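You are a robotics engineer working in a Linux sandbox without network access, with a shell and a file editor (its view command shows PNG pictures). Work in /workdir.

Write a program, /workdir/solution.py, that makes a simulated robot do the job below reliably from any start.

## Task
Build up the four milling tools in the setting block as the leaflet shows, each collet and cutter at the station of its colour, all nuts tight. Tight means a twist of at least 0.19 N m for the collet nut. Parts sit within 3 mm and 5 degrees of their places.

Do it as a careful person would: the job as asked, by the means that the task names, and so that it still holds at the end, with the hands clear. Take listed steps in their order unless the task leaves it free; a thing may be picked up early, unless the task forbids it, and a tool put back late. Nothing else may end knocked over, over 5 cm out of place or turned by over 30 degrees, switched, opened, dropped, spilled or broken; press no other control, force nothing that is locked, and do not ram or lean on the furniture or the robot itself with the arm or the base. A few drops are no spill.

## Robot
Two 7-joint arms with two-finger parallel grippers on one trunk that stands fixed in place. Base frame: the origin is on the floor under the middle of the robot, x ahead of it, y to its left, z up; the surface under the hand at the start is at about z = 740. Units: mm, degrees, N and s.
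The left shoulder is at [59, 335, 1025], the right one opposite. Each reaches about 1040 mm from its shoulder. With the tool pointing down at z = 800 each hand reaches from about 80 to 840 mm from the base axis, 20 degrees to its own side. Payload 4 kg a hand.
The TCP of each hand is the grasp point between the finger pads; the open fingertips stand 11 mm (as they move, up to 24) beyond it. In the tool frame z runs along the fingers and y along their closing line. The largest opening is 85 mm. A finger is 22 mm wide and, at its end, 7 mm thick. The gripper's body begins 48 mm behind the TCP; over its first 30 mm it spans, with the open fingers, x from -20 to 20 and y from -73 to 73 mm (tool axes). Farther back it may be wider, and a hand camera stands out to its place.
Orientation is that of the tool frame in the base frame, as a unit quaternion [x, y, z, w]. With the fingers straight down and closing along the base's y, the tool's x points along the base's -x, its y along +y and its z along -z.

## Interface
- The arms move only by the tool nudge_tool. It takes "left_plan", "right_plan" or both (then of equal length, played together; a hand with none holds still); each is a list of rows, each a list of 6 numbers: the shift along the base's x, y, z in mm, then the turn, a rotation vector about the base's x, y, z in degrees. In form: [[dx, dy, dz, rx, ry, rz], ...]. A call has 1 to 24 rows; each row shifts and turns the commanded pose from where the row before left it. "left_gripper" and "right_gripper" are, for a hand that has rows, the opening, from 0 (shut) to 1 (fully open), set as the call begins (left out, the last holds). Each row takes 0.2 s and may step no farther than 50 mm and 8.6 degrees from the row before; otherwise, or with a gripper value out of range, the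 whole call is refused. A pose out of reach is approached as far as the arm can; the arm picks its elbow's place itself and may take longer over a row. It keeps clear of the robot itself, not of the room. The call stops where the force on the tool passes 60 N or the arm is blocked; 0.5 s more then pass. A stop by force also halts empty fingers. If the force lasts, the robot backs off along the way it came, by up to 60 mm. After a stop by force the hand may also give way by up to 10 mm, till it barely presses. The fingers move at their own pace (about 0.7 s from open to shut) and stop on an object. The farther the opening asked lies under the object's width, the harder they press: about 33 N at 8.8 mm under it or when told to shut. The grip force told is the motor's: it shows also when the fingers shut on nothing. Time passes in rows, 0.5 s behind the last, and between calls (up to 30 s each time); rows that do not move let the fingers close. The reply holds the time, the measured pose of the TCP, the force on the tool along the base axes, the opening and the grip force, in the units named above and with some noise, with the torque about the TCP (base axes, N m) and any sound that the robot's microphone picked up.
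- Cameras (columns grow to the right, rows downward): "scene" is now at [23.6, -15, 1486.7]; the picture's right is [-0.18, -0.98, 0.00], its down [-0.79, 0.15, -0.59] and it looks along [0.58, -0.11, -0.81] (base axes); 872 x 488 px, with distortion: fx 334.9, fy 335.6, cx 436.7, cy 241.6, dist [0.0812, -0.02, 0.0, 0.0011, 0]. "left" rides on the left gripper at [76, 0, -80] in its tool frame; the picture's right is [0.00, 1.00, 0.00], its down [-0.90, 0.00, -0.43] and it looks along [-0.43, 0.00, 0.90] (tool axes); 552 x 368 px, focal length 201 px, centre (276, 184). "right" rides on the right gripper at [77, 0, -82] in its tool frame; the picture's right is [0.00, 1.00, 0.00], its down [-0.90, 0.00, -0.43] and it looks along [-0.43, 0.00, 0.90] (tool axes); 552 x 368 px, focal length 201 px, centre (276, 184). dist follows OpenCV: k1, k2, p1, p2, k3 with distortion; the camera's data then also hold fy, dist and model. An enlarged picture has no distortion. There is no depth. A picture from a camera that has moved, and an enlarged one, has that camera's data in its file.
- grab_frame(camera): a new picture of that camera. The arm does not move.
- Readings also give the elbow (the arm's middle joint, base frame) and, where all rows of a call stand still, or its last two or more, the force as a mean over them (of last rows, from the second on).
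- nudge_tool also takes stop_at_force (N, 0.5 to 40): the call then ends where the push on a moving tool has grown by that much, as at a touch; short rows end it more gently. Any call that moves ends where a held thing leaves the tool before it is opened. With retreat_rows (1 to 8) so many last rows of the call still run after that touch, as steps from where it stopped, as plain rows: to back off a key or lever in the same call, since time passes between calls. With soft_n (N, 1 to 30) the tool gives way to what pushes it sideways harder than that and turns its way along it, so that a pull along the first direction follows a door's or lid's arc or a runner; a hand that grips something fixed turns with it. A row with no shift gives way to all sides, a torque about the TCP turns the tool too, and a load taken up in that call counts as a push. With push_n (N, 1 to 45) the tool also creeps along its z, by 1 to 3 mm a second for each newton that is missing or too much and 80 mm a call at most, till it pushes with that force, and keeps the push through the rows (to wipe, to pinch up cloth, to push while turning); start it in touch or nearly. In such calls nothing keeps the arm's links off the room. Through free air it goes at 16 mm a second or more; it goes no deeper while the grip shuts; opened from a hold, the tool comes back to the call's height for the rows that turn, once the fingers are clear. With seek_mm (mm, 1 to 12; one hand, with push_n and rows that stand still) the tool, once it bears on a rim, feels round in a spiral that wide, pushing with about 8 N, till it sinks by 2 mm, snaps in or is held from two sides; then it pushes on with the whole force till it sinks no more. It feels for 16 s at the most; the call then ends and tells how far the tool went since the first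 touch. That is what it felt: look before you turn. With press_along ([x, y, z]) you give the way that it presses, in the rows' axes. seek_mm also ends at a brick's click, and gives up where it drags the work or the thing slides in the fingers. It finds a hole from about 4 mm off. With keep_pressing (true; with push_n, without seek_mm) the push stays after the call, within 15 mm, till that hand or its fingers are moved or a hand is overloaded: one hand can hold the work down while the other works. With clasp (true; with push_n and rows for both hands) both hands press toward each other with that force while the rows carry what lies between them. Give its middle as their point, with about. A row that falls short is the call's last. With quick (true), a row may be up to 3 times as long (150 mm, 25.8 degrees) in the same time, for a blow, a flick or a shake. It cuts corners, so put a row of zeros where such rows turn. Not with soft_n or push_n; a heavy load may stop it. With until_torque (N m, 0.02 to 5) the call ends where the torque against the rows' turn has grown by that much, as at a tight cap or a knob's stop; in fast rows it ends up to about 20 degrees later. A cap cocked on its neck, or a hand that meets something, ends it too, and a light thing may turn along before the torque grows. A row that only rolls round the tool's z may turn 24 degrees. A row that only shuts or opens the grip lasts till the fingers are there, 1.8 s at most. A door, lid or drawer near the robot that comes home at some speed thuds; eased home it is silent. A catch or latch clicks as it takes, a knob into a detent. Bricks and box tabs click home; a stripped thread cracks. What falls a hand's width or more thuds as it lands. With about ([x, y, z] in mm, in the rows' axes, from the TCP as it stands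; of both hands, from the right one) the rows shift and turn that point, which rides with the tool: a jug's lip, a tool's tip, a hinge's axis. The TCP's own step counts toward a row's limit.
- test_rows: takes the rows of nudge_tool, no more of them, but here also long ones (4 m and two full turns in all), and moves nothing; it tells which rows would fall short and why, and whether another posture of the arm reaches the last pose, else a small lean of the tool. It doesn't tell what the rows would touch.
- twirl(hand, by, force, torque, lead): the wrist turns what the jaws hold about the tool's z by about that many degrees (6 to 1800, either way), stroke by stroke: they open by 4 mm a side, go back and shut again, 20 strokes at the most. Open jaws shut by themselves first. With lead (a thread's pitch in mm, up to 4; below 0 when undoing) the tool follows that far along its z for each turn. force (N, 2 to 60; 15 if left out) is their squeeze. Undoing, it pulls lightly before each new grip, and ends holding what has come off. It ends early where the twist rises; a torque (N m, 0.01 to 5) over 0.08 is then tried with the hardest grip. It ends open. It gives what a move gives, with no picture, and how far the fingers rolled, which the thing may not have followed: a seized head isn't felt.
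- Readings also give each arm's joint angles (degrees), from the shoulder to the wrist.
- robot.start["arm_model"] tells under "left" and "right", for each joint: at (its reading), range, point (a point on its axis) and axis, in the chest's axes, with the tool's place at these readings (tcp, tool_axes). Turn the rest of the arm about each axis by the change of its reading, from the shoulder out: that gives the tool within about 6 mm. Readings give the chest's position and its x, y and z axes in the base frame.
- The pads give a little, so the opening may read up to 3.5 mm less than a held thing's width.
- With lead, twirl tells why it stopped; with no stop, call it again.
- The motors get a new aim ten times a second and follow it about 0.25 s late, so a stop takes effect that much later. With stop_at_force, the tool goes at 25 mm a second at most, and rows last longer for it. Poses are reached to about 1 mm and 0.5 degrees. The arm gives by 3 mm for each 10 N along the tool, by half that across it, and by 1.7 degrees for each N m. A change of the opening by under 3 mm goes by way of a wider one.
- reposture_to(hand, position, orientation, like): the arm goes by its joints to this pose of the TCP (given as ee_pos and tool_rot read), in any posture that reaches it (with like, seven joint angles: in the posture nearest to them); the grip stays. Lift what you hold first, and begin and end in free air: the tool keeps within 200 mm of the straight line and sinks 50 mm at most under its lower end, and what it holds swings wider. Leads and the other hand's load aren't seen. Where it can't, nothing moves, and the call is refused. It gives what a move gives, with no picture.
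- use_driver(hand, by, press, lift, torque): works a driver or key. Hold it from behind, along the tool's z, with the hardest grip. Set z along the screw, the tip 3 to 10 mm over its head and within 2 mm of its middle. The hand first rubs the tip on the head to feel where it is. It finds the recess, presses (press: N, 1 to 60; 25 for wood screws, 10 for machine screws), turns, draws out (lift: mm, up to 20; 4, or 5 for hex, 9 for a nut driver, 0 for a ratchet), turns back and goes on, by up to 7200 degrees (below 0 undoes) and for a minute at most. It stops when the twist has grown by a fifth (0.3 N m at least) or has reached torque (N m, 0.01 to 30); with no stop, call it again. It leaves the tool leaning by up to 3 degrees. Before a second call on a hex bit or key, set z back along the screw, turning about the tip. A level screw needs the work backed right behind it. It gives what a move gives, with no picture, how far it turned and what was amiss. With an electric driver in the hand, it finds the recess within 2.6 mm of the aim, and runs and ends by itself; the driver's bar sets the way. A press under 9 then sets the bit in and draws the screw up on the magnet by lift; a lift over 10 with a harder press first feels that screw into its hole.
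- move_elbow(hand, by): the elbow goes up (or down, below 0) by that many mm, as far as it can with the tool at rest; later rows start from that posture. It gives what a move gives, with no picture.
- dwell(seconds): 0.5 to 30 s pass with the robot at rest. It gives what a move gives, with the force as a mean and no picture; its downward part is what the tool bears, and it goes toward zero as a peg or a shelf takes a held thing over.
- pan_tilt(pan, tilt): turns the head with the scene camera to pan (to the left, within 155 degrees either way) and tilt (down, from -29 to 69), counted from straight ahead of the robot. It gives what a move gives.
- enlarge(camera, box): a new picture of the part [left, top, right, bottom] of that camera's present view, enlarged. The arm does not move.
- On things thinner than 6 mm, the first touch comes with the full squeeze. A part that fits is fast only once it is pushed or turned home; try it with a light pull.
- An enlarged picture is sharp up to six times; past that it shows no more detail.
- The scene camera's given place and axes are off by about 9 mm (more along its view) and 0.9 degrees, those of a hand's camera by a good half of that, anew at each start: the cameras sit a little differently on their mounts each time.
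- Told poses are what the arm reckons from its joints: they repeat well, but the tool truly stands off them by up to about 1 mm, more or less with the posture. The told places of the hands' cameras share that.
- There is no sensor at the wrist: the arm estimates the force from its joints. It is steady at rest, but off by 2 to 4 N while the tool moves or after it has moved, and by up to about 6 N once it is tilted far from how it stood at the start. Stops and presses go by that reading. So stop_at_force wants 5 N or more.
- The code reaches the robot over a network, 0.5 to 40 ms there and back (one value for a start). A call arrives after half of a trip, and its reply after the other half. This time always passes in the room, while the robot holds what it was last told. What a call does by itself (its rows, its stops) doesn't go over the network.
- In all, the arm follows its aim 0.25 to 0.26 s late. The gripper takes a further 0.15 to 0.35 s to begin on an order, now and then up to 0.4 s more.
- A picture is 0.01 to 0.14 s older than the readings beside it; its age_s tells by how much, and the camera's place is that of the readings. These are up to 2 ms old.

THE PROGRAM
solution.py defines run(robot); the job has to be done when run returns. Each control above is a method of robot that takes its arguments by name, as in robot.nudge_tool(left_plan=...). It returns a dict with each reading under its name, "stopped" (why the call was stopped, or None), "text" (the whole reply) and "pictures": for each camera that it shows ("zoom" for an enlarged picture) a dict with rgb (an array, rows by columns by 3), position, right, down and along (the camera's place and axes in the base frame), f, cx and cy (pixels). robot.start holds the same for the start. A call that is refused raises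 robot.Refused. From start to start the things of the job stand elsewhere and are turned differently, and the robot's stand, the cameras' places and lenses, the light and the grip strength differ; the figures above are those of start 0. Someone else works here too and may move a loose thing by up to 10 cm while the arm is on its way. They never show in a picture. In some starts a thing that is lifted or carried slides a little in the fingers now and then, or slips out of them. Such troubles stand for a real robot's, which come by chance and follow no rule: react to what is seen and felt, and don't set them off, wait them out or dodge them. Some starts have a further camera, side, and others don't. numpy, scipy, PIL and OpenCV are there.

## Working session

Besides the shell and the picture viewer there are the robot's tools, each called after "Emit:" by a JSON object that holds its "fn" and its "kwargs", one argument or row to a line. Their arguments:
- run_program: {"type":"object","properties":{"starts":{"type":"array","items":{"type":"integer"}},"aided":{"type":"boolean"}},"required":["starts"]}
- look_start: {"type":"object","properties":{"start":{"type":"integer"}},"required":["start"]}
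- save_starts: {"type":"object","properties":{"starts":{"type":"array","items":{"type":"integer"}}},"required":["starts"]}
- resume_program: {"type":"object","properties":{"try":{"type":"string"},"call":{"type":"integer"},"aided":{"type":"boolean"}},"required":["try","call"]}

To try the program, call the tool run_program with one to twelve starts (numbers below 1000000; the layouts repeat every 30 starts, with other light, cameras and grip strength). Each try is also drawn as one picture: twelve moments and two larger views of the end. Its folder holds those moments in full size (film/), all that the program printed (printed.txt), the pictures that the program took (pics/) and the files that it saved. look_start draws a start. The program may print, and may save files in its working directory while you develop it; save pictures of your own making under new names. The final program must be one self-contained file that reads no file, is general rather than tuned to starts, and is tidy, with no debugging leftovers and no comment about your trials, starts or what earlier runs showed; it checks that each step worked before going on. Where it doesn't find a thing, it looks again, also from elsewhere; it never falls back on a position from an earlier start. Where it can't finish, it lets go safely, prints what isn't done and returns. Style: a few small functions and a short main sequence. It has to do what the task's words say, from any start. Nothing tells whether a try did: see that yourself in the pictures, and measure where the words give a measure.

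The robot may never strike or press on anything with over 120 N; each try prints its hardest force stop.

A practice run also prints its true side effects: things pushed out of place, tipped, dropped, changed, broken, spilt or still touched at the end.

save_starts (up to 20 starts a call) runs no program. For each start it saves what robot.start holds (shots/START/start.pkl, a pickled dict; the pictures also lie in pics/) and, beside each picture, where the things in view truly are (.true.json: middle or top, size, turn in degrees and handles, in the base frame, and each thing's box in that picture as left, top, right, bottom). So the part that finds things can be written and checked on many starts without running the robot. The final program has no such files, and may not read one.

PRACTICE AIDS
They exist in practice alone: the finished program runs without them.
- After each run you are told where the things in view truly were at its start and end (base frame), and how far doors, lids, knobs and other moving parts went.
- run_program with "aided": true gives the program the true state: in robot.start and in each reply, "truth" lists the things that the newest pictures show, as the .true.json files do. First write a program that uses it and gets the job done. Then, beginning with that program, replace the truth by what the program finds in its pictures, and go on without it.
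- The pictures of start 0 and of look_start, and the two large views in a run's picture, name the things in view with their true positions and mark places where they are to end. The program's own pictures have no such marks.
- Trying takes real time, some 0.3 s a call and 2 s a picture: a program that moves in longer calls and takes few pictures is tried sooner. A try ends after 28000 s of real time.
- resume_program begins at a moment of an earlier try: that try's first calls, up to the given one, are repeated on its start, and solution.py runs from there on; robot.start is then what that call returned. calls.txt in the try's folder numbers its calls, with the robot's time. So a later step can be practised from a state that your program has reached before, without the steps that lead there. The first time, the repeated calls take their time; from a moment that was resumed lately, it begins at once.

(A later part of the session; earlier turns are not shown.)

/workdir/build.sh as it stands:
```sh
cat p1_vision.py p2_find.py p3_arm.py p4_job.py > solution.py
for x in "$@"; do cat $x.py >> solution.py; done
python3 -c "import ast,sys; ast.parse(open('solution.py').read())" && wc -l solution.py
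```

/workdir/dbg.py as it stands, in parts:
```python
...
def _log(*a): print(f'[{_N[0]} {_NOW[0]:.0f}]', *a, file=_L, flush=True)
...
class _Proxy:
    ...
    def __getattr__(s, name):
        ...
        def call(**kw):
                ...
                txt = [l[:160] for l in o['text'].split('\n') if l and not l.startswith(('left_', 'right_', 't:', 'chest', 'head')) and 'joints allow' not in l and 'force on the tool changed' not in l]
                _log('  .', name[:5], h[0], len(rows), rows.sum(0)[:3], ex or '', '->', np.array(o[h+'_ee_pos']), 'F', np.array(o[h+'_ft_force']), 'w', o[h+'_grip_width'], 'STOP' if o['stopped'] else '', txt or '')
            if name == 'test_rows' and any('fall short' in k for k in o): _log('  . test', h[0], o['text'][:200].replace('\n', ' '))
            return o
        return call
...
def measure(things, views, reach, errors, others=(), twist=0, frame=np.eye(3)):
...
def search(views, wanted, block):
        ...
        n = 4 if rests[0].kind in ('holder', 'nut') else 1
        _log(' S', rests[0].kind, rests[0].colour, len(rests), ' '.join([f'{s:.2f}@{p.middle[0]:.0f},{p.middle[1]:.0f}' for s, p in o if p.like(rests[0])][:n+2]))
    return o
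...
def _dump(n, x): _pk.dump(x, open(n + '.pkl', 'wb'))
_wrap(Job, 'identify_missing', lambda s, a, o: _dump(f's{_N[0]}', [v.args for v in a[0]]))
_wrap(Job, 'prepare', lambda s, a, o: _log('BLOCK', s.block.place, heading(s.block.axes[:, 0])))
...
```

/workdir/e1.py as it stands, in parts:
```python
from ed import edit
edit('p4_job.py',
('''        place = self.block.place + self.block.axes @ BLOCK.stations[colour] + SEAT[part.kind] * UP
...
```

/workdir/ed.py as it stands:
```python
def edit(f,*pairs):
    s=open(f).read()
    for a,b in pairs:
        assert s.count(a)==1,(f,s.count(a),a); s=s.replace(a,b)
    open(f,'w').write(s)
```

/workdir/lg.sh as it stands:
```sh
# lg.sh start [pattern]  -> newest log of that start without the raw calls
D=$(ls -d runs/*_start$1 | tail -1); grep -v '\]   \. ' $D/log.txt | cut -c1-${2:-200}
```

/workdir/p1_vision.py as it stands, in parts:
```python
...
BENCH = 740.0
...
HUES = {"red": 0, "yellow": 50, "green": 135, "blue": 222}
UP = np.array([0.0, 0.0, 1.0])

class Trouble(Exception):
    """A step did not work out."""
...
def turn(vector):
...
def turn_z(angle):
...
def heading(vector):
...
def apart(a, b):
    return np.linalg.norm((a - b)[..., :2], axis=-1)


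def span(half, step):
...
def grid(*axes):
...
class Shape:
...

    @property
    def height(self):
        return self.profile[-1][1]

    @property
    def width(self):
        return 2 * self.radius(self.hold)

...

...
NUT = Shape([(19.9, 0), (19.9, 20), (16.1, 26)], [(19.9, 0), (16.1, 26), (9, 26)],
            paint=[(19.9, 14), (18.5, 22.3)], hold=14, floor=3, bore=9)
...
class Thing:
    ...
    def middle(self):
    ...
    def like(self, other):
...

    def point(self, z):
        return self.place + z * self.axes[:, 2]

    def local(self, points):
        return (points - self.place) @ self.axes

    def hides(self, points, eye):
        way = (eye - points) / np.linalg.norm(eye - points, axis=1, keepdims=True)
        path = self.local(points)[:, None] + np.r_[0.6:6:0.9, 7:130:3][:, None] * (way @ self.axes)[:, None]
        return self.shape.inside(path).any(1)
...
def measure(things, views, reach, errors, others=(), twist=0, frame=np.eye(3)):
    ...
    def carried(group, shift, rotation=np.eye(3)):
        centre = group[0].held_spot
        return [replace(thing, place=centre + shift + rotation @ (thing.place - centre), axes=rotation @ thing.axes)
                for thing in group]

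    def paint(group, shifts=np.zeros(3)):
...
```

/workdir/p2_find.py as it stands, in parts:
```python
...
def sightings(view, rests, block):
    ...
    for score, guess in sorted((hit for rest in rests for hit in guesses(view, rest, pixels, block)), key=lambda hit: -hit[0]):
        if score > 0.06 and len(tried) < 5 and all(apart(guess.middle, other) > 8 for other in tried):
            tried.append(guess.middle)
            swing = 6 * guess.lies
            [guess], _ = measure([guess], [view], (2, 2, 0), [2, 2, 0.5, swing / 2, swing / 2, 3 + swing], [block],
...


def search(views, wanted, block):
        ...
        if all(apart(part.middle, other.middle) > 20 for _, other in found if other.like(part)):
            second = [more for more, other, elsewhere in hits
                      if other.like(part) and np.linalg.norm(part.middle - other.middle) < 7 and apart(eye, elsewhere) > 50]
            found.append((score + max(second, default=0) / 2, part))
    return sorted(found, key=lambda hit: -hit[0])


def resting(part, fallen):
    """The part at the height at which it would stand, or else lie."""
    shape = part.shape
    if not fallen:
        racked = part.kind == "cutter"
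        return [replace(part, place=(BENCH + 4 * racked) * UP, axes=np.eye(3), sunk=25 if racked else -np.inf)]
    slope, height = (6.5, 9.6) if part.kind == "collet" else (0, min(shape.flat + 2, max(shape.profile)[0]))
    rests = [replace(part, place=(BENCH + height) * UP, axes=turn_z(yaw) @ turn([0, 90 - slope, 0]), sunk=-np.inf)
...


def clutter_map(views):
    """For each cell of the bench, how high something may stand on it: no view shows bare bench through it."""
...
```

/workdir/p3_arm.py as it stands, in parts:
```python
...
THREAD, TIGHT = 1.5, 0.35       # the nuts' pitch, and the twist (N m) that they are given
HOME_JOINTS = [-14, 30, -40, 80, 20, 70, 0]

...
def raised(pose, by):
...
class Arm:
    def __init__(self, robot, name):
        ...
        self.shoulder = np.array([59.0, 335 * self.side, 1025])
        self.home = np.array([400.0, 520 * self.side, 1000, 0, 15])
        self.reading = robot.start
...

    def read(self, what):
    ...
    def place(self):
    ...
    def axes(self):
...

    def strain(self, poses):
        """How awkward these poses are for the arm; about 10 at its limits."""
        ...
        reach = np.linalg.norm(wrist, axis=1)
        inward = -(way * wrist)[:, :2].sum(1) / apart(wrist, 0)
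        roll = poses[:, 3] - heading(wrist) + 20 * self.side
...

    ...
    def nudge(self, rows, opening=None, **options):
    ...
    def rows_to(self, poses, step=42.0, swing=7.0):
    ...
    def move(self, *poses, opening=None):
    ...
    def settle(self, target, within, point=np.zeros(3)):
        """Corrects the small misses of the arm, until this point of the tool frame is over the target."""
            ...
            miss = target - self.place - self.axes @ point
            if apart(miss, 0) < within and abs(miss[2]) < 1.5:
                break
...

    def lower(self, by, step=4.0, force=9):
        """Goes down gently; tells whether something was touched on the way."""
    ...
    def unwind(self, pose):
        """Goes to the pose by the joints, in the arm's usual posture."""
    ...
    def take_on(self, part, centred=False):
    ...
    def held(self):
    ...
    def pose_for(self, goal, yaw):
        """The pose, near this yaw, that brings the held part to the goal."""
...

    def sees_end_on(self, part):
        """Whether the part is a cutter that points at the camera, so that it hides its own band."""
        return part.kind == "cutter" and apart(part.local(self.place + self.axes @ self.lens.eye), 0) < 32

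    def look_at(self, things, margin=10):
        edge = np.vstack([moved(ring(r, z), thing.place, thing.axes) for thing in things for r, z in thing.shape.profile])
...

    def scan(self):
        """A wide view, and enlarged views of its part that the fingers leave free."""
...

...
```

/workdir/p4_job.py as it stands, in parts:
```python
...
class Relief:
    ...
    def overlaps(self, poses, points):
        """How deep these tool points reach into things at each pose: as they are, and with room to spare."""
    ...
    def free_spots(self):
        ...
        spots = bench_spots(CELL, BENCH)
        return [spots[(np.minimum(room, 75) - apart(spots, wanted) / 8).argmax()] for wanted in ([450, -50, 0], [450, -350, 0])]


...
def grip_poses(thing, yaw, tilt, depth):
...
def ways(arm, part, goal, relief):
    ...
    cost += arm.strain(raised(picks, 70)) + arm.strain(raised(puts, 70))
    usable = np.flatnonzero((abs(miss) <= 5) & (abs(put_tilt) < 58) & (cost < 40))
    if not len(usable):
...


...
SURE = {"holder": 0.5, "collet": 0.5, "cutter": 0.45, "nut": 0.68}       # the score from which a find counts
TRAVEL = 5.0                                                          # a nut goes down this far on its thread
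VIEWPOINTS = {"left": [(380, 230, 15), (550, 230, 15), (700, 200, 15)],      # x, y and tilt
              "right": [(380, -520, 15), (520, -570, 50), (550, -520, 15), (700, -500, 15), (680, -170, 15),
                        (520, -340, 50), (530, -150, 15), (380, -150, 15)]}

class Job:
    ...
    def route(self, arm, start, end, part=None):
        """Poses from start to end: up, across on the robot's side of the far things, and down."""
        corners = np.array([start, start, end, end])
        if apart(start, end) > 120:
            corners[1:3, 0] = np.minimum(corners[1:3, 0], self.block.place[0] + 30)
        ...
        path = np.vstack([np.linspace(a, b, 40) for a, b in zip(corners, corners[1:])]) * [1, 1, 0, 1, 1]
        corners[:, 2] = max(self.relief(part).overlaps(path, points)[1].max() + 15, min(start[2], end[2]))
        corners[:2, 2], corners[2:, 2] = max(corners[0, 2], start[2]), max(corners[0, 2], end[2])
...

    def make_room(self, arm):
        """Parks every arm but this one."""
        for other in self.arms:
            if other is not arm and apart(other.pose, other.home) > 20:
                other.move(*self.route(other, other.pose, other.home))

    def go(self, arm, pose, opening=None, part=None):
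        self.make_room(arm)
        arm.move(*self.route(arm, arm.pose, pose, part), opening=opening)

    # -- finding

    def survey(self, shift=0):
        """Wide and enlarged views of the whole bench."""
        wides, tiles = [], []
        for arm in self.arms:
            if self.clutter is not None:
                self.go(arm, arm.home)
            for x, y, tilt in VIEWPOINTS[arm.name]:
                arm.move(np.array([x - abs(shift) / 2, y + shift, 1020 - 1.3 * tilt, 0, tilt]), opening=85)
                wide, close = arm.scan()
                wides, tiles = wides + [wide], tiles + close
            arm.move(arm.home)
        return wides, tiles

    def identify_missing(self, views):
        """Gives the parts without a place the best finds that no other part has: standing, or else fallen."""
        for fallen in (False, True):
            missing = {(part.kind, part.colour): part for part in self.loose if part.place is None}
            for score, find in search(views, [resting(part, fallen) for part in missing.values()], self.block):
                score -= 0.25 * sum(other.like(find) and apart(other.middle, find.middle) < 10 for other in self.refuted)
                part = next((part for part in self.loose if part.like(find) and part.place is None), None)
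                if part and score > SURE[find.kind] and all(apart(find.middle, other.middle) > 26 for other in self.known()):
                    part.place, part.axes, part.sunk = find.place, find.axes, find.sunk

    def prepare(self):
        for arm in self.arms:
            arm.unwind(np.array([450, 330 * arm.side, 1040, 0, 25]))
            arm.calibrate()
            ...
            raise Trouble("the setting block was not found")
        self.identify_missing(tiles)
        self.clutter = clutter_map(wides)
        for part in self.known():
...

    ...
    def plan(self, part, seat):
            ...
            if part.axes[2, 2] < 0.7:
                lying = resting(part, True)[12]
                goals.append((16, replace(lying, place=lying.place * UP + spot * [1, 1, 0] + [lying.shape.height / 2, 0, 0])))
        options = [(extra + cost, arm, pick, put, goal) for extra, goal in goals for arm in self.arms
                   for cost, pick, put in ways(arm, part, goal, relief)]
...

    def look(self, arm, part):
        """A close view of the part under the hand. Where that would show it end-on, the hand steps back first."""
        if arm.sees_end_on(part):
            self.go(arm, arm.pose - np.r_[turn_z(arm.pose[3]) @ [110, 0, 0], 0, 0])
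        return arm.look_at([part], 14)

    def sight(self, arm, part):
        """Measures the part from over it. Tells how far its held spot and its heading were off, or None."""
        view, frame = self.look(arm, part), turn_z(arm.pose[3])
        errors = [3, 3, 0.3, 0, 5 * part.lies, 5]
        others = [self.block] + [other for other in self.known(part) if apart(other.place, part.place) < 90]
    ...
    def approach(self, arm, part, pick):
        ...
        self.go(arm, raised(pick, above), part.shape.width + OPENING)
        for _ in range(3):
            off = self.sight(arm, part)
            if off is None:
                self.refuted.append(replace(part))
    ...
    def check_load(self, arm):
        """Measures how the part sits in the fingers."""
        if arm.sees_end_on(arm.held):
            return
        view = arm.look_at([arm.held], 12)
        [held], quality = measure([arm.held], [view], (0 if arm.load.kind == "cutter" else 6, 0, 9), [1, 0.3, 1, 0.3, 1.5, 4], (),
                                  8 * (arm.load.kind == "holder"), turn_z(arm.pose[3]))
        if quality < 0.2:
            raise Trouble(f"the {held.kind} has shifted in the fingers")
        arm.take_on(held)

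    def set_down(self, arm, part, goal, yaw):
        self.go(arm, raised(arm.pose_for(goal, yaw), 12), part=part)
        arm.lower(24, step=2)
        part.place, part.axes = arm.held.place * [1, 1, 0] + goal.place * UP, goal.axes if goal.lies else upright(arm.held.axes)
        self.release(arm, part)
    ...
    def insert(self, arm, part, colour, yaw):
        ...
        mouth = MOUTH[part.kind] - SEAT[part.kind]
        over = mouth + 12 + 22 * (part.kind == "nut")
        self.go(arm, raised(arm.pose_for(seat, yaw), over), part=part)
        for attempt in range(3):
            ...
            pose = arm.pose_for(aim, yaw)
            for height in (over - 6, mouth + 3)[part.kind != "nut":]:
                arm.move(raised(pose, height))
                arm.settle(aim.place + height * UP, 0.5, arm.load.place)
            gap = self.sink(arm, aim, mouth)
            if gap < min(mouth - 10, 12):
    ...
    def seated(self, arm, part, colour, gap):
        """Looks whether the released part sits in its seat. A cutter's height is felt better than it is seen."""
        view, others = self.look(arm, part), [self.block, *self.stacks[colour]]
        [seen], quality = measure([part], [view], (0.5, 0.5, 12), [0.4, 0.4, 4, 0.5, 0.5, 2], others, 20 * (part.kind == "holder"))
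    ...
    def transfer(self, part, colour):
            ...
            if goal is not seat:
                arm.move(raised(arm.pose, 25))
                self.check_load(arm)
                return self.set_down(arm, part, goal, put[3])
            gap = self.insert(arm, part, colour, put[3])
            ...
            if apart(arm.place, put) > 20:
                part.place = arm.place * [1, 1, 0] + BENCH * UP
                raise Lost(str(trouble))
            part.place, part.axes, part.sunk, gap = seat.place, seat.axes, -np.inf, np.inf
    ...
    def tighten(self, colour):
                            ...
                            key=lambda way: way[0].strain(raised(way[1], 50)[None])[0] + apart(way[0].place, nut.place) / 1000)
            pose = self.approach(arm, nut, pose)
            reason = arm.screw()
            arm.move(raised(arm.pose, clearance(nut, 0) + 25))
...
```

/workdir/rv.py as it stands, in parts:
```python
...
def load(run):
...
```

Emit:
{"fn": "run_program", "kwargs": {
  "starts": [5],
  "aided": true
}}

```text
start 5: the program ran to its end; ended at 103 s after 36 calls; force stops 0; side effects: none; picture: runs/013_start5/film.png
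truly, at the start (base frame, mm): tool holder middle [828.0, 111.0, 780.0], turned -20.0 degrees; red collet middle [417.0, -526.0, 758.0], turned 127.0 degrees; tool holder middle [392.0, -24.0, 780.0], turned 117.0 degrees; blue collet middle [526.0, -290.0, 758.0], turned 166.0 degrees; end mill middle [757.0, -523.0, 786.0], turned -65.0 degrees; tool holder middle [739.0, -231.0, 780.0], turned 37.0 degrees; green collet middle [659.0, -595.0, 758.0], turned -47.0 degrees; ball mill middle [695.0, -386.0, 786.0], turned -65.0 degrees; tool holder middle [737.0, -98.0, 780.0], turned -155.0 degrees; yellow collet middle [442.0, -397.0, 758.0], turned -54.0 degrees; collet nut middle [541.0, 140.0, 753.0], turned -92.0 degrees; collet nut middle [395.0, 87.0, 753.0], turned -97.0 degrees; collet nut middle [499.0, 14.0, 753.0], turned 81.0 degrees; collet nut middle [571.0, -6.0, 753.0], turned -84.0 degrees; holder rack middle [700.0, 100.0, 751.0], turned -90.0 degrees; collet rack middle [580.0, -510.0, 748.0], turned -90.0 degrees
truly, at the end (base frame, mm): tool holder middle [828.0, 111.0, 780.0], turned -20.0 degrees; red collet middle [417.0, -526.0, 758.0], turned 127.0 degrees; twist drill middle [715.0, -432.0, 786.0], turned -65.0 degrees; tool holder middle [392.0, -24.0, 780.0], turned 117.0 degrees; blue collet middle [526.0, -290.0, 758.0], turned 166.0 degrees; end mill middle [757.0, -523.0, 786.0], turned -65.0 degrees; tool holder middle [739.0, -231.0, 780.0], turned 37.0 degrees; ball mill middle [695.0, -386.0, 786.0], turned -65.0 degrees; tool holder middle [737.0, -98.0, 780.0], turned -155.0 degrees; yellow collet middle [442.0, -397.0, 758.0], turned -54.0 degrees; reamer middle [736.0, -477.0, 786.0], turned -65.0 degrees; collet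 nut middle [541.0, 140.0, 753.0], turned -92.0 degrees; collet nut middle [395.0, 87.0, 753.0], turned -97.0 degrees; collet nut middle [499.0, 14.0, 753.0], turned 81.0 degrees; collet nut middle [571.0, -6.0, 753.0], turned -84.0 degrees; holder rack middle [700.0, 100.0, 751.0], turned -90.0 degrees
```

```bash
cd /workdir && bash lg.sh 5 | sed 's/  */ /g' | head -70
```

```text
[1 8] J unwind [ 450.2 -330.2 1040.4 -0.1 25. ] [-36.8 -3.8 -33.6 116.2 -5.1 42.2 5.9] [ 30.9 -315.8 1444. ]
[2 9] J view [ 379.7 -520.6 999.4 0.1 15.1] [-49.7 4.2 -11.7 113.5 -10.8 51. 44.2] [ 74.9 -355.9 1445.1]
[3 12] J view [ 520.3 -569.3 955.3 -0.3 50.2] [-93.3 41.6 -68.7 123.9 -56. -6.1 103.2] [ 35.1 -603.8 1344.1]
[4 14] J view [ 550.4 -521. 1001.2 0.1 14.8] [-20.7 22.3 6.4 88.9 -11. 56.1 31.6] [ 208.2 -392.1 1414. ]
[5 16] J view [ 699.6 -499.2 999.3 0.1 14.9] [-13.9 40.5 6.8 58.1 -9.9 67.6 21.3] [ 323.9 -401. 1344.3]
[6 18] J view [ 679.8 -170.2 1001. 0.1 15.1] [ 20.9 37. 9.1 64.3 -2. 64.3 -13.6] [ 299.3 -244. 1360. ]
[7 21] J view [ 520.2 -340.5 954.6 -0.1 49.9] [ 11.7 11.8 17.3 142.7 15.3 -24.8 -13.5] [ 146.9 -318. 1436.1]
[8 23] J view [ 530.3 -149.2 1000.6 -0.1 14.9] [ 48.5 21. 32.8 94.1 -7.4 54. -15.2] [ 167.1 -219.1 1415.9]
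[9 25] J view [ 380.1 -150.6 1000.2 0. 15.2] [ 65.4 2.3 30.2 115.7 9.8 50.2 -40.8] [ 74. -315.1 1444.9]
[10 27] J home [ 399.8 -519.4 1000.2 0. 15.1] [ 75.7 -16.2 100.4 113.2 11.7 50.6 20.7] [ 45.1 -441. 1431. ]
[11 30] J work [ 629.5 -159.4 949.4 59.9 9.9] [162.9 -49.8 119.5 72.2 38.7 71.5 20.8] [ 368. -408.9 1300. ]
[12 33] J work [ 725.5 -104.8 950.6 3.2 15.8] [175.4 -67.3 95.2 54. 80. 88.3 -46.1] [ 446. -348.1 1192.8]
[13 36] J work [ 419. -519.3 950.5 10.2 0. ] [104.9 -66.6 72.1 103.6 62.4 100.4 -24.5] [ 168.2 -697.8 1198. ]
[14 40] J work [ 626.4 -102. 950.8 9.6 0.4] [175. -65.4 95.3 56.9 66.6 98.7 -43. ] [ 440.1 -350.9 1205.9]
[15 43] J work [ 691. -449.6 950.8 -40. -0.3] [148.3 -66. 101.1 44.4 65.2 100. -52.4] [ 392.2 -520. 1202.3]
[16 45] J work [ 629.3 -239.9 949.8 -40.1 -0. ] [157.6 -61.1 99. 66.8 60. 93.6 -83.2] [ 403. -457. 1234.1]
[17 49] J work [ 629.7 -159.6 949.4 60.2 10. ] [159.2 -68.6 84. 72.4 70.1 91.9 5.4] [ 428.1 -458.2 1183.9]
[18 52] J work [ 724.8 -105.7 950.5 2.8 16. ] [175.1 -67.1 95.4 54.9 80.1 88. -47.1] [ 445.1 -349.9 1193.9]
[19 56] J work [ 420.9 -519.7 950.5 10. 0. ] [105.3 -66.9 71.9 103.3 62.9 100.8 -25. ] [ 171. -697.9 1196.1]
[20 59] J work [625.9 -99.8 950.3 9.5 0.1] [175.3 -64.7 97.3 56.7 64.8 97.7 -42.7] [ 437. -347.9 1210.9]
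[21 62] J work [ 690. -450.7 950.3 -40. -0. ] [148.1 -65.2 103.1 45.2 63.6 98.8 -52.4] [ 388.9 -518.8 1206.9]
[22 64] J work [ 630.1 -240.2 950.8 -40. -0.1] [157.8 -60.3 100.7 66.5 58.5 92.7 -82.3] [ 399.7 -455. 1238.8]
[23 68] J work [ 630.2 -161.1 949. 59.9 10.1] [158.9 -68.1 84.8 72.4 69.3 91. 5.6] [ 426.2 -459. 1187. ]
[24 71] J work [ 723.3 -104.6 949.5 3.8 15.5] [175.1 -68.6 92.1 54.6 82.4 89.9 -46.2] [ 449. -350.9 1184. ]
[25 74] J work [ 420.1 -520.3 950.1 10. 0.2] [104.9 -66.8 71.9 103.6 62.9 100.5 -24.8] [ 168.2 -699. 1195.8]
[26 77] J work [ 624.5 -100.2 949.1 10. -0.2] [175.5 -66.3 94. 56.6 67.8 99.9 -43.2] [ 442.2 -347.8 1200. ]
[27 80] J work [ 690.1 -451.6 950.6 -39.9 -0.2] [147.3 -66.8 98. 45.6 67.5 100.4 -53.2] [ 390. -527.1 1195.8]
[28 82] J work [ 629.5 -238.7 950.3 -39.8 0.1] [157.9 -62.4 96.6 66.6 62.4 95.3 -84. ] [ 407.1 -456.9 1225.8]
[29 86] J still [ 629.5 -239.2 950.2 -39.8 0. ] [157.9 -62.4 96.5 66.6 62.3 95.4 -83.9] [ 406.9 -457.8 1225. ]
[30 88] J elbow [ 630. -239.1 949.9 -39.8 0. ] [167.1 -46.2 136.9 66. 30.4 78.5 -66.5] [ 357. -381.1 1319. ]
[31 90] J elbow [ 630. -239.1 949.9 -39.8 0. ] [175.3 -42.3 156.3 65.6 16.4 75.2 -57.3] [ 341.9 -336. 1338.1]
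[32 90] J elbow [ 629.8 -239.2 949.8 -39.8 0. ] [175.2 -42.3 156.2 65.6 16.5 75.2 -57.4] [ 341.9 -336. 1338.1]
[32 90] t: 90.5
left_ee_pos: [510.6, 185.5, 1022.0]
left_tool_rot: [0.0, 1.0, 0.001, 0.001]
left_ft_force: [-0.2, 0.4, 0.9]
left_wrist_torque: [-0.11, -0.1, -0.01]
left_grip_width: 85.2
left_gripper_force: 0.0
left_joint angles: [-8.0, 29.4, -42.3, 79.8, 19.8, 78.2, 145.4]
left_elbow: [259.9, 365.1, 1394.0]
right_ee_pos: [629.8, -239.2, 949.8]
right_tool_rot: [0.94, -0.34, 0.0, 0.001]
right_ft_force: [-0.7, -0.5, 0.5]
right_wrist_torque: [0.18, -0.13, -0.02]
right_grip_width: 85.2
right_gripper_force: 0.1
right_joint angles: [175.2, -42.3, 156.2, 65.6, 16.5, 75.2, -57.4]
right_elbow: [341.9, -336.0, 1338.1]
right hand out of reach, approached as far as the arm can: row 1
chest position: [0.1, 0.2, 1024.8]
chest axes: [[1.0, 0.0, 0.0], [0.0, 1.0, 0.0], [0.0, 0.0, 1.0]]
head pan, tilt: [-12.6, 52.6]
[33 94] J work [ 630. -159.9 950. 59.7 9.9] [161.2 -52.5 113.2 72.2 44.3 74.1 17.3] [ 377.2 -422.9 1285.1]
[34 97] J work [ 724.3 -103.5 949.4 3.4 16. ] [175.2 -67.9 93.8 54.8 81.4 88.8 -46.8] [ 447. -350.2 1189. ]
[35 100] J work [ 420. -518.9 949.4 10.1 -0.1] [104.7 -65.6 73.3 103.6 62.1 99.1 -24.2] [ 165.9 -696.1 1204. ]
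[36 103] J work [625.4 -99.4 950.2 10. -0.1] [175.6 -66.6 93.1 56.4 68.6 100.4 -43.2] [ 442.9 -348.2 1197.9]
[36 103] END real 129 cpu 0 MB 87
```

```bash
cd /workdir
python3 - <<'EOF'
from ed import edit
edit('p1_vision.py',
('''    return np.linalg.norm((a - b)[..., :2], axis=-1)''','''    return np.linalg.norm(a[..., :2] - b[..., :2], axis=-1)'''),
('''UP = np.array([0.0, 0.0, 1.0])''','''UP = np.array([0.0, 0.0, 1.0])'''),
('''    def local(self, points):
        return (points - self.place) @ self.axes
''','''    def local(self, points):
        return (points - self.place) @ self.axes

    def carried(self, shift, rotation, centre):
        return replace(self, place=centre + shift + rotation @ (self.place - centre), axes=rotation @ self.axes)
'''),
('''        centre = group[0].held_spot
        return [replace(thing, place=centre + shift + rotation @ (thing.place - centre), axes=rotation @ thing.axes)
                for thing in group]
''','''        return [thing.carried(shift, rotation, group[0].held_spot) for thing in group]
'''))
edit('p3_arm.py',
('''np.array([400.0, 520 * self.side, 1000, 0, 15])''','''np.array([450.0, 600 * self.side, 1000, 0, 15])'''),
('''HOME_JOINTS = [-14, 30, -40, 80, 20, 70, 0]''','''HOME_JOINTS = [-20, 25, 0, 90, 0, 55, 20]'''),
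('''    def strain(self, poses):''','''    @property
    def wound_up(self):
        """Whether the arm has drifted into a posture that leaves its joints little room."""
        joints = self.read("joint angles")
        return joints[1] < 0 or abs(joints[[0, 2, 4]]).max() > 90

    def strain(self, poses):'''),
('''-(way * wrist)[:, :2].sum(1) / apart(wrist, 0)''','''-(way * wrist)[:, :2].sum(1) / np.hypot(*wrist[:, :2].T)'''),
('''if apart(miss, 0) < within''','''if np.hypot(*miss[:2]) < within'''),
('''    def sees_end_on(self, part):
        """Whether the part is a cutter that points at the camera, so that it hides its own band."""
        return part.kind == "cutter" and apart(part.local(self.place + self.axes @ self.lens.eye), 0) < 32

''',''))
edit('p4_job.py',
('''    usable = np.flatnonzero((abs(miss) <= 5) & (abs(put_tilt) < 58) & (cost < 40))''',
'''    end_on = (part.kind == "cutter") & (abs(slant - 44) < 18)       # the camera would look along it
    usable = np.flatnonzero((abs(miss) <= 5) & (abs(put_tilt) < 58) & ~end_on & (cost < 40))'''),
('''VIEWPOINTS = {"left": [(380, 230, 15), (550, 230, 15), (700, 200, 15)],      # x, y and tilt
              "right": [(380, -520, 15), (520, -570, 50), (550, -520, 15), (700, -500, 15), (680, -170, 15),
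                        (520, -340, 50), (530, -150, 15), (380, -150, 15)]}''',
'''SLIDE = 22.0                                                          # room for a part that slides down in the fingers
VIEWPOINTS = {"left": [(450, 230, 0), (550, 230, 15), (700, 200, 15)],      # x, y and tilt
              "right": [(450, -150, 0), (530, -150, 15), (680, -170, 15), (545, -340, 48), (700, -500, 15),
                        (550, -520, 15), (535, -570, 48), (450, -520, 0)]}'''),
('''        corners[:, 2] = max(self.relief(part).overlaps(path, points)[1].max() + 15, min(start[2], end[2]))''',
'''        height = self.relief(part).overlaps(path, points)[1].max() + (8 + SLIDE if arm.load else 15)
        corners[:, 2] = max(height, min(start[2], end[2]))'''),
('''    def make_room(self, arm):
        """Parks every arm but this one."""
        for other in self.arms:
            if other is not arm and apart(other.pose, other.home) > 20:
                other.move(*self.route(other, other.pose, other.home))
''','''    def make_room(self, arm):
        """Parks every arm but this one; and this one too, if its joints have to be unwound."""
        for other in self.arms:
            if not other.load and (other.wound_up or other is not arm and apart(other.pose, other.home) > 20):
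                other.nudge(other.rows_to(self.route(other, other.pose, other.home)))
                if other.wound_up or apart(other.pose, other.home) > 20:
                    other.unwind(other.home)
'''),
('''    def go(self, arm, pose, opening=None, part=None):
        self.make_room(arm)
        arm.move(''','''    def go(self, arm, pose, opening=None, part=None):
        arm.move('''),
('''    def survey(self, shift=0):
        """Wide and enlarged views of the whole bench."""
        wides, tiles = [], []
        for arm in self.arms:
            if self.clutter is not None:
                self.go(arm, arm.home)
            for x, y, tilt in VIEWPOINTS[arm.name]:
                arm.move(np.array([x - abs(shift) / 2, y + shift, 1020 - 1.3 * tilt, 0, tilt]), opening=85)
                wide, close = arm.scan()
                wides, tiles = wides + [wide], tiles + close
            arm.move(arm.home)
        return wides, tiles
''','''    def scan(self, arm, poses):
        """Wide and enlarged views from these poses, or as near to them as the arm gets."""
        self.make_room(arm)
        wides, tiles = [], []
        for pose in poses:
            arm.nudge(arm.rows_to(self.route(arm, arm.pose, pose)), 85)
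            wide, close = arm.scan()
            wides, tiles = wides + [wide], tiles + close
        return wides, tiles

    def survey(self, shift=0):
        """Wide and enlarged views of the whole bench."""
        left, right = (self.scan(arm, [np.array([x, y + shift, min(1000, 1020 - 1.3 * tilt), 0, tilt])
                                       for x, y, tilt in VIEWPOINTS[arm.name]]) for arm in self.arms)
        return left[0] + right[0], left[1] + right[1]
'''),
('''        corners = np.array([start, start, end, end])
''','''        if self.clutter is None:
            return [end]
        corners = np.array([start, start, end, end])
'''),
('''            arm.unwind(np.array([450, 330 * arm.side, 1040, 0, 25]))''','''            arm.unwind(np.array([530, 330 * arm.side, 1030, 0, 15]))'''),
('''    def identify_missing(self, views):
        """Gives the parts without a place the best finds that no other part has: standing, or else fallen."""
        for fallen in (False, True):
            missing = {(part.kind, part.colour): part for part in self.loose if part.place is None}
            for score, find in search(views, [resting(part, fallen) for part in missing.values()], self.block):
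                score -= 0.25 * sum(other.like(find) and apart(other.middle, find.middle) < 10 for other in self.refuted)
                part = next((part for part in self.loose if part.like(find) and part.place is None), None)
                if part and score > SURE[find.kind] and all(apart(find.middle, other.middle) > 26 for other in self.known()):
                    part.place, part.axes, part.sunk = find.place, find.axes, find.sunk
''','''    def identify_missing(self, views, fallen=True):
        """Gives the parts without a place the best finds that no other part has."""
        missing = {(part.kind, part.colour): part for part in self.loose if part.place is None}
        wanted = [[standing(part)] + (lying(part) if fallen else []) for part in missing.values()]
        for score, find in search(views, wanted, self.block):
            score -= 0.25 * sum(other.like(find) and np.linalg.norm(other.held_spot - find.held_spot) < 10 for other in self.refuted)
            part = next((part for part in self.loose if part.like(find) and part.place is None), None)
            if part and score > SURE[find.kind] and all(apart(find.middle, other.middle) > 26 for other in self.known()):
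                part.place, part.axes, part.sunk = find.place, find.axes, find.sunk
'''),
('''        self.identify_missing(tiles)
        self.clutter = clutter_map(wides)''','''        self.identify_missing(tiles, fallen=False)
        self.identify_missing(tiles)
        self.clutter = clutter_map(wides)'''),
('''            tiles = []
            for offset in (-130, 0):
                self.go(arm, np.array([np.clip(near[0] - 50 + offset, 330 - offset / -2, 700 + offset), near[1], 980, 0, 15]), 85)
                tiles += arm.scan()[1]
            self.identify_missing(tiles)
''','''            self.identify_missing(self.scan(arm, arm.viewpoints(near))[1])
'''),
('''                lying = resting(part, True)[12]
                goals.append((16, replace(lying, place=lying.place * UP + spot * [1, 1, 0] + [lying.shape.height / 2, 0, 0])))
''','''                laid = lying(part)[12]
                goals.append((16, replace(laid, place=laid.place + spot * [1, 1, 0] + [part.shape.height / 2, 0, 0])))
'''),
('''    def look(self, arm, part):
        """A close view of the part under the hand. Where that would show it end-on, the hand steps back first."""
        if arm.sees_end_on(part):
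            self.go(arm, arm.pose - np.r_[turn_z(arm.pose[3]) @ [110, 0, 0], 0, 0])
        return arm.look_at([part], 14)

''',''),
('''        view, frame = self.look(arm, part), turn_z(arm.pose[3])
        errors = [3, 3, 0.3, 0, 5 * part.lies, 5]''','''        view, frame = arm.look_at([part], 14), turn_z(arm.pose[3])
        errors = [3, 3, 0.3 + 2 * part.lies, 0, 5 * part.lies, 5]'''),
('''        view, others = self.look(arm, part), [self.block''','''        view, others = arm.look_at([part], 14), [self.block'''),
('''        if arm.sees_end_on(arm.held):
            return
        view = arm.look_at([arm.held], 12)
        [held], quality = measure([arm.held], [view], (0 if arm.load.kind == "cutter" else 6, 0, 9), [1, 0.3, 1, 0.3, 1.5, 4], (),
                                  8 * (arm.load.kind == "holder"), turn_z(arm.pose[3]))
        if quality < 0.2:
            raise Trouble(f"the {held.kind} has shifted in the fingers")
        arm.take_on(held)
''','''        view, held, best = arm.look_at([arm.held], 22), arm.held, 0.2
        for swing in (0, -8, 8, -16, 16, -24, 24, -32, 32):
            guess = held.carried(0, turn(swing * arm.axes[:, 1]), arm.place + 14 * arm.axes[:, 2])
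            [seen], quality = measure([guess], [view], (3 * (held.kind != "cutter"), 0, SLIDE + 3),
                                      [1, 0.3, 1, 0.3, 3 if swing else 1.5, 4], (), 8 * (held.kind == "holder"), turn_z(arm.pose[3]))
            if quality - 0.05 * bool(swing) > best:
                best = quality - 0.05 * bool(swing)
                arm.take_on(seen)
            if best > 0.4 and not swing:
                return
'''),
('''        self.go(arm, raised(arm.pose_for(goal, yaw), 12), part=part)
        arm.lower(24, step=2)
''','''        self.go(arm, raised(arm.pose_for(goal, yaw), 8 + SLIDE + 25 * (goal.sunk > 0)), part=part)
        self.check_load(arm)
        pose = arm.pose_for(goal, yaw)
        arm.move(raised(pose, arm.held.place[2] - goal.place[2]))
        arm.lower(arm.place[2] - pose[2] + 10, step=3)
'''),
('''        over = mouth + 12 + 22 * (part.kind == "nut")
''','''        over = mouth + 10 + SLIDE
'''),
('''            for height in (over - 6, mouth + 3)[part.kind != "nut":]:
                arm.move(raised(pose, height))
                arm.settle(aim.place + height * UP, 0.5, arm.load.place)
            gap''','''            height = max(arm.held.place[2] - aim.place[2] - 4, mouth + 3)
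            arm.move(raised(pose, height))
            if not arm.lower(height - mouth - 3):
                arm.settle(aim.place + (mouth + 3) * UP, 0.5, arm.load.place)
            gap'''),
('''                arm.move(raised(arm.pose, 25))
                self.check_load(arm)
                return''','''                return'''),
('''                part.place = arm.place * [1, 1, 0] + BENCH * UP
''','''                part.place = (part.middle + arm.place) / 2
'''),
('''        for _ in range(3):
            poses = grip_poses(nut, span(90, 30), np.zeros(7), np.full(7, NUT.hold - NUT.floor))
''','''        for _ in range(3):
            poses = grip_poses(nut, span(90, 30), np.zeros(7), np.full(7, NUT.hold - NUT.floor))
'''),
('''            pose = self.approach(arm, nut, pose)
            reason''','''            self.make_room(arm)
            pose = self.approach(arm, nut, pose)
            reason'''))
edit('p3_arm.py',
('''    def scan(self):''','''    def viewpoints(self, place):
        """Two poses from which the camera sees the bench around this place."""
        distance, way = apart(place, self.shoulder) - 80, heading(place - self.shoulder)
        out = np.clip(distance, 400, 660)
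        tilt = np.clip(15 + (distance - out) / 8, 0, 40)
        return [np.r_[self.shoulder + turn_z(way + aside) @ [out, 0, -45], way, tilt] for aside in (-7, 7)]

    def scan(self):'''))
edit('p2_find.py',
('''def resting(part, fallen):
    """The part at the height at which it would stand, or else lie."""
    shape = part.shape
    if not fallen:
        racked = part.kind == "cutter"
        return [replace(part, place=(BENCH + 4 * racked) * UP, axes=np.eye(3), sunk=25 if racked else -np.inf)]
''','''def standing(part):
    """The part at the height at which it would stand: a cutter in its rack."""
    racked = part.kind == "cutter"
    return replace(part, place=(BENCH + 4 * racked) * UP, axes=np.eye(3), sunk=25 if racked else -np.inf)


def lying(part):
    """The part in each way that it may lie on the bench."""
    shape = part.shape
'''))
edit('dbg.py',
("""'w', o[h+'_grip_width'],""","""'w', o[h+'_grip_width'], 'J', np.int32(o[h+'_joint angles']),"""),
("""if name == 'test_rows' and any('fall short' in k for k in o): _log('  . test', h[0], o['text'][:200].replace('\\n', ' '))""","""if name == 'test_rows' and any('fall short' in k for k in o): _log('  . test', h[0], o['text'][22:120].replace('\\n', ' '))"""),
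("""_dump(f's{_N[0]}', [v.args for v in a[0]])""","""(_dump(f's{_N[0]}', [v.args for v in a[0]]), _dump(f't{_N[0]}', list(_TRUTH.get('t', []))))"""),
("""f'{s:.2f}@{p.middle[0]:.0f},{p.middle[1]:.0f}'""","""f'{s:.2f}@{p.middle[0]:.0f},{p.middle[1]:.0f}' + (f'L{heading(p.axes[:,2]):.0f}' if p.lies else 'U' * int(p.axes[2,2] < 0))"""))
EOF
cat mock.py | head -70
```

```text
# dry run of the control flow on a perfect kinematic robot (no vision)
exec(open('dev.py').read())
import json
s=int(sys.argv[1]); start=pickle.load(open(f'shots/{s}/start.pkl','rb'))
T=json.load(open(f'shots/{s}/pics/000_scene.true.json')); T=T if isinstance(T,list) else [v for v in T.values() if isinstance(v,list)][0]
class Mock:
    class Refused(Exception): pass
    def __init__(s): s.start=start; s.r={k:v for k,v in start.items() if k!='pictures'}; s.n=0; s.rows=0
    def out(s,**k): return {**s.r,'stopped':None,'text':'',**k}
    def j(s,h,R,p):
        az=heading(np.array(p)-[59,335 if h=='left' else -335,0]); s.r[h+'_joint angles']=[0]*6+[wrap((heading(R[:,1])+90-az)*(-1 if h=='left' else 1)-20)]
        s.r[h+'_ee_pos']=list(p); s.r[h+'_tool_rot']=list(Rotation.from_matrix(R).as_quat())
    def nudge_tool(s,**k):
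        h='left' if 'left_plan' in k else 'right'; p=np.array(s.r[h+'_ee_pos']); R=Rotation.from_quat(s.r[h+'_tool_rot']).as_matrix(); s.n+=1
        assert 1<=len(k[h+'_plan'])<=24; json.dumps(k)
        for r in k[h+'_plan']:
            assert np.linalg.norm(r[:3])<=50 and np.linalg.norm(r[3:])<=8.6,r
            p=p+r[:3]; R=turn(r[3:])@R; s.rows+=1
        s.j(h,R,p)
        if h+'_gripper' in k: s.r[h+'_grip_width']=85*k[h+'_gripper'] or s.r[h+'_grip_width']-OPENING-1
        return s.out()
    def reposture_to(s,hand,position,orientation,like): s.j(hand,Rotation.from_quat(orientation).as_matrix(),position); return s.out()
    def test_rows(s,**k): json.dumps(k); assert len(list(k.values())[0])<=24; return {}
    def enlarge(s,camera,box): return {'pictures':{'zoom':start['pictures'][camera]}}
    def twirl(s,**k): return s.out(**{'fingers rolled':1250,'stopped':'the twist at the wrist rose to the torque'})
mount_error=lambda *a:(np.zeros(6),1)
measure=lambda things,*a,**k:(things,1)
Thing.painted=lambda *a:1
find_block=lambda v:Thing('block','steel',BLOCK,np.array([630.,-100 if s==0 else -250,779]))
clutter_map=lambda v:as_map(bench_spots(CELL,0)[:,0]*0+BENCH)
def search(views,wanted,block):
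    o=[]
    for p,t in [(r[0],t) for r in wanted for t in T]:
        if NAMES.get(t['name'])==(p.kind,p.colour) and bool(t['tilt'])==p.lies:
            A=turn_z(t['yaw']) if not t['tilt'] else turn_z(-85)@turn([0,84,0]); o.append((1,replace(p,axes=A,place=np.array(t['centre'])-A[:,2]*p.shape.height/2)))
    return o
_p=Job.plan
def plan(s,part,seat):
    o=_p(s,part,seat)
    if len(sys.argv)>2: print(part.kind,part.colour,o[0].name,o[1].round(),o[2].round(),'seat' if o[3] is seat else 'STAGE')
    return o
Job.plan=plan
m=Mock(); run(m); print(m.n,'calls',m.rows,'rows')
```

```bash
cd /workdir && python3 - <<'EOF'
from ed import edit
edit('p1_vision.py',
('''    def point(self, z):''','''    def rests_like(self, other):
        return np.linalg.norm(self.middle - other.middle) < 8 and self.axes[:, 2] @ other.axes[:, 2] > 0.8

    def point(self, z):'''))
edit('p2_find.py',
('''        if score > 0.06 and len(tried) < 5 and all(apart(guess.middle, other) > 8 for other in tried):
            tried.append(guess.middle)
''','''        if score > 0.06 and len(tried) < 5 + len(rests) // 8 and not any(guess.rests_like(other) for other in tried):
            tried.append(guess)
'''),
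('''            second = [more for more, other, elsewhere in hits
                      if other.like(part) and np.linalg.norm(part.middle - other.middle) < 7 and apart(eye, elsewhere) > 50]
''','''            second = [more for more, other, elsewhere in hits
                      if other.like(part) and other.rests_like(part) and apart(eye, elsewhere) > 50]
'''))
edit('p4_job.py',
('''sum(other.like(find) and np.linalg.norm(other.held_spot - find.held_spot) < 10 for other in self.refuted)''','''sum(other.like(find) and other.rests_like(find) for other in self.refuted)'''))
edit('mock.py',
('''for p,t in [(r[0],t) for r in wanted for t in T]:''','''for p,t in [(r[-1] if t['tilt'] else r[0],t) for r in wanted for t in T]:'''))
EOF
for s in 2 3; do timeout 250 python3 mock.py $s v | tail -24 | cut -c1-110 > a$s.txt & done; wait; cat a2.txt; sed -n 9,12p a3.txt; bash build.sh dbg notight
```

```text
1285 solution.pyTraceback (most recent call last):
  File "/workdir/mock.py", line 43, in <module>
    m=Mock(); run(m); print(m.n,'calls',m.rows,'rows')
              ~~~^^^
  File "<string>", line 444, in run
  File "<string>", line 406, in fit_part
  File "<string>", line 379, in transfer
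  File "/workdir/mock.py", line 39, in plan
    o=_p(s,part,seat)
  File "<string>", line 230, in plan
  File "<string>", line 45, in free_spots
  File "<string>", line 56, in apart
TypeError: list indices must be integers or slices, not tuple
Traceback (most recent call last):
  File "/workdir/mock.py", line 43, in <module>
    m=Mock(); run(m); print(m.n,'calls',m.rows,'rows')
              ~~~^^^
  File "<string>", line 444, in run
  File "<string>", line 406, in fit_part
  File "<string>", line 379, in transfer
  File "/workdir/mock.py", line 39, in plan
    o=_p(s,part,seat)
  File "<string>", line 230, in plan
  File "<string>", line 45, in free_spots
  File "<string>", line 56, in apart
TypeError: list indices must be integers or slices, not tuple
```

```bash
cd /workdir && python3 - <<'EOF'
from ed import edit
edit('p4_job.py',('''for wanted in ([450, -50, 0], [450, -350, 0])]''','''for wanted in grid([480], (-50, -350))]'''))
EOF
for s in 2 3; do timeout 250 python3 mock.py $s v | tail -24 | cut -c1-110 > a$s.txt & done; wait; cat a2.txt; sed -n 9,12p a3.txt; bash build.sh dbg notight
```

```text
holder steel left [898. 147. 813. -20.  40.] [ 627. -131.  826.  -59.   40.] seat
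holder steel left [859.  56. 813. -30.  40.] [ 626. -207.  826.  -52.   40.] seat
holder steel right [ 749. -120.  814.    0.   16.] [ 629. -290.  828.   77.   16.] seat
holder steel right [ 769. -285.  814.  -10.   16.] [ 628. -366.  828.   46.   16.] seat
collet red right [ 418. -543.  784.    0.    0.] [ 630. -136.  854.    0.    0.] seat
collet blue right [ 422. -383.  784.    0.    0.] [ 630. -212.  854.    0.    0.] seat
collet green right [ 576. -711.  766.   95.    0.] [ 470. -352.  767.    0.   -0.] STAGE
collet green left [ 452. -352.  765.    0.   56.] [ 481.  -38.  788. -140.  -28.] STAGE
collet green right [488. -32. 784.  60.   0.] [ 630. -288.  854.   60.    0.] seat
collet yellow right [ 512. -508.  784.    0.    0.] [ 630. -364.  854.    0.    0.] seat
cutter red right [ 726. -509.  823.   20.    8.] [ 629. -136.  881.   20.    8.] seat
cutter blue right [ 667. -590.  823.   20.    8.] [ 629. -212.  881.   20.    8.] seat
cutter green right [ 753. -468.  823.   10.   16.] [ 627. -288.  881.   10.   16.] seat
cutter yellow right [ 697. -549.  823.   10.    8.] [ 629. -364.  881.   10.    8.] seat
nut black left [594. 232. 768. -40.  16.] [ 627. -133.  858.  -40.   16.] seat
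nut black right [384. -20. 766.  20.   0.] [ 630. -212.  856.    0.    0.] seat
nut black right [ 440. -120.  766.    0.    0.] [ 630. -288.  856.    0.    0.] seat
nut black right [ 520. -195.  767.   50.    8.] [ 628. -364.  857.    0.    8.] seat
The red tool is not finished: the nut did not screw down.
The blue tool is not finished: the nut did not screw down.
The green tool is not finished: the nut did not screw down.
The yellow tool is not finished: the nut did not screw down.
250 calls 1782 rows
cutter red right [ 791. -561.  823.  -40.   24.] [ 626. -136.  881.    0.   24.] seat
cutter blue right [ 842. -643.  821.  140.  -40.] [ 627. -207.  879.  120.  -40.] seat
cutter green right [ 764. -520.  823.    0.   16.] [ 627. -288.  881.    0.   16.] seat
cutter yellow right [ 816. -604.  823.  -20.   24.] [ 626. -363.  881.  -20.   24.] seat
1285 solution.py
```

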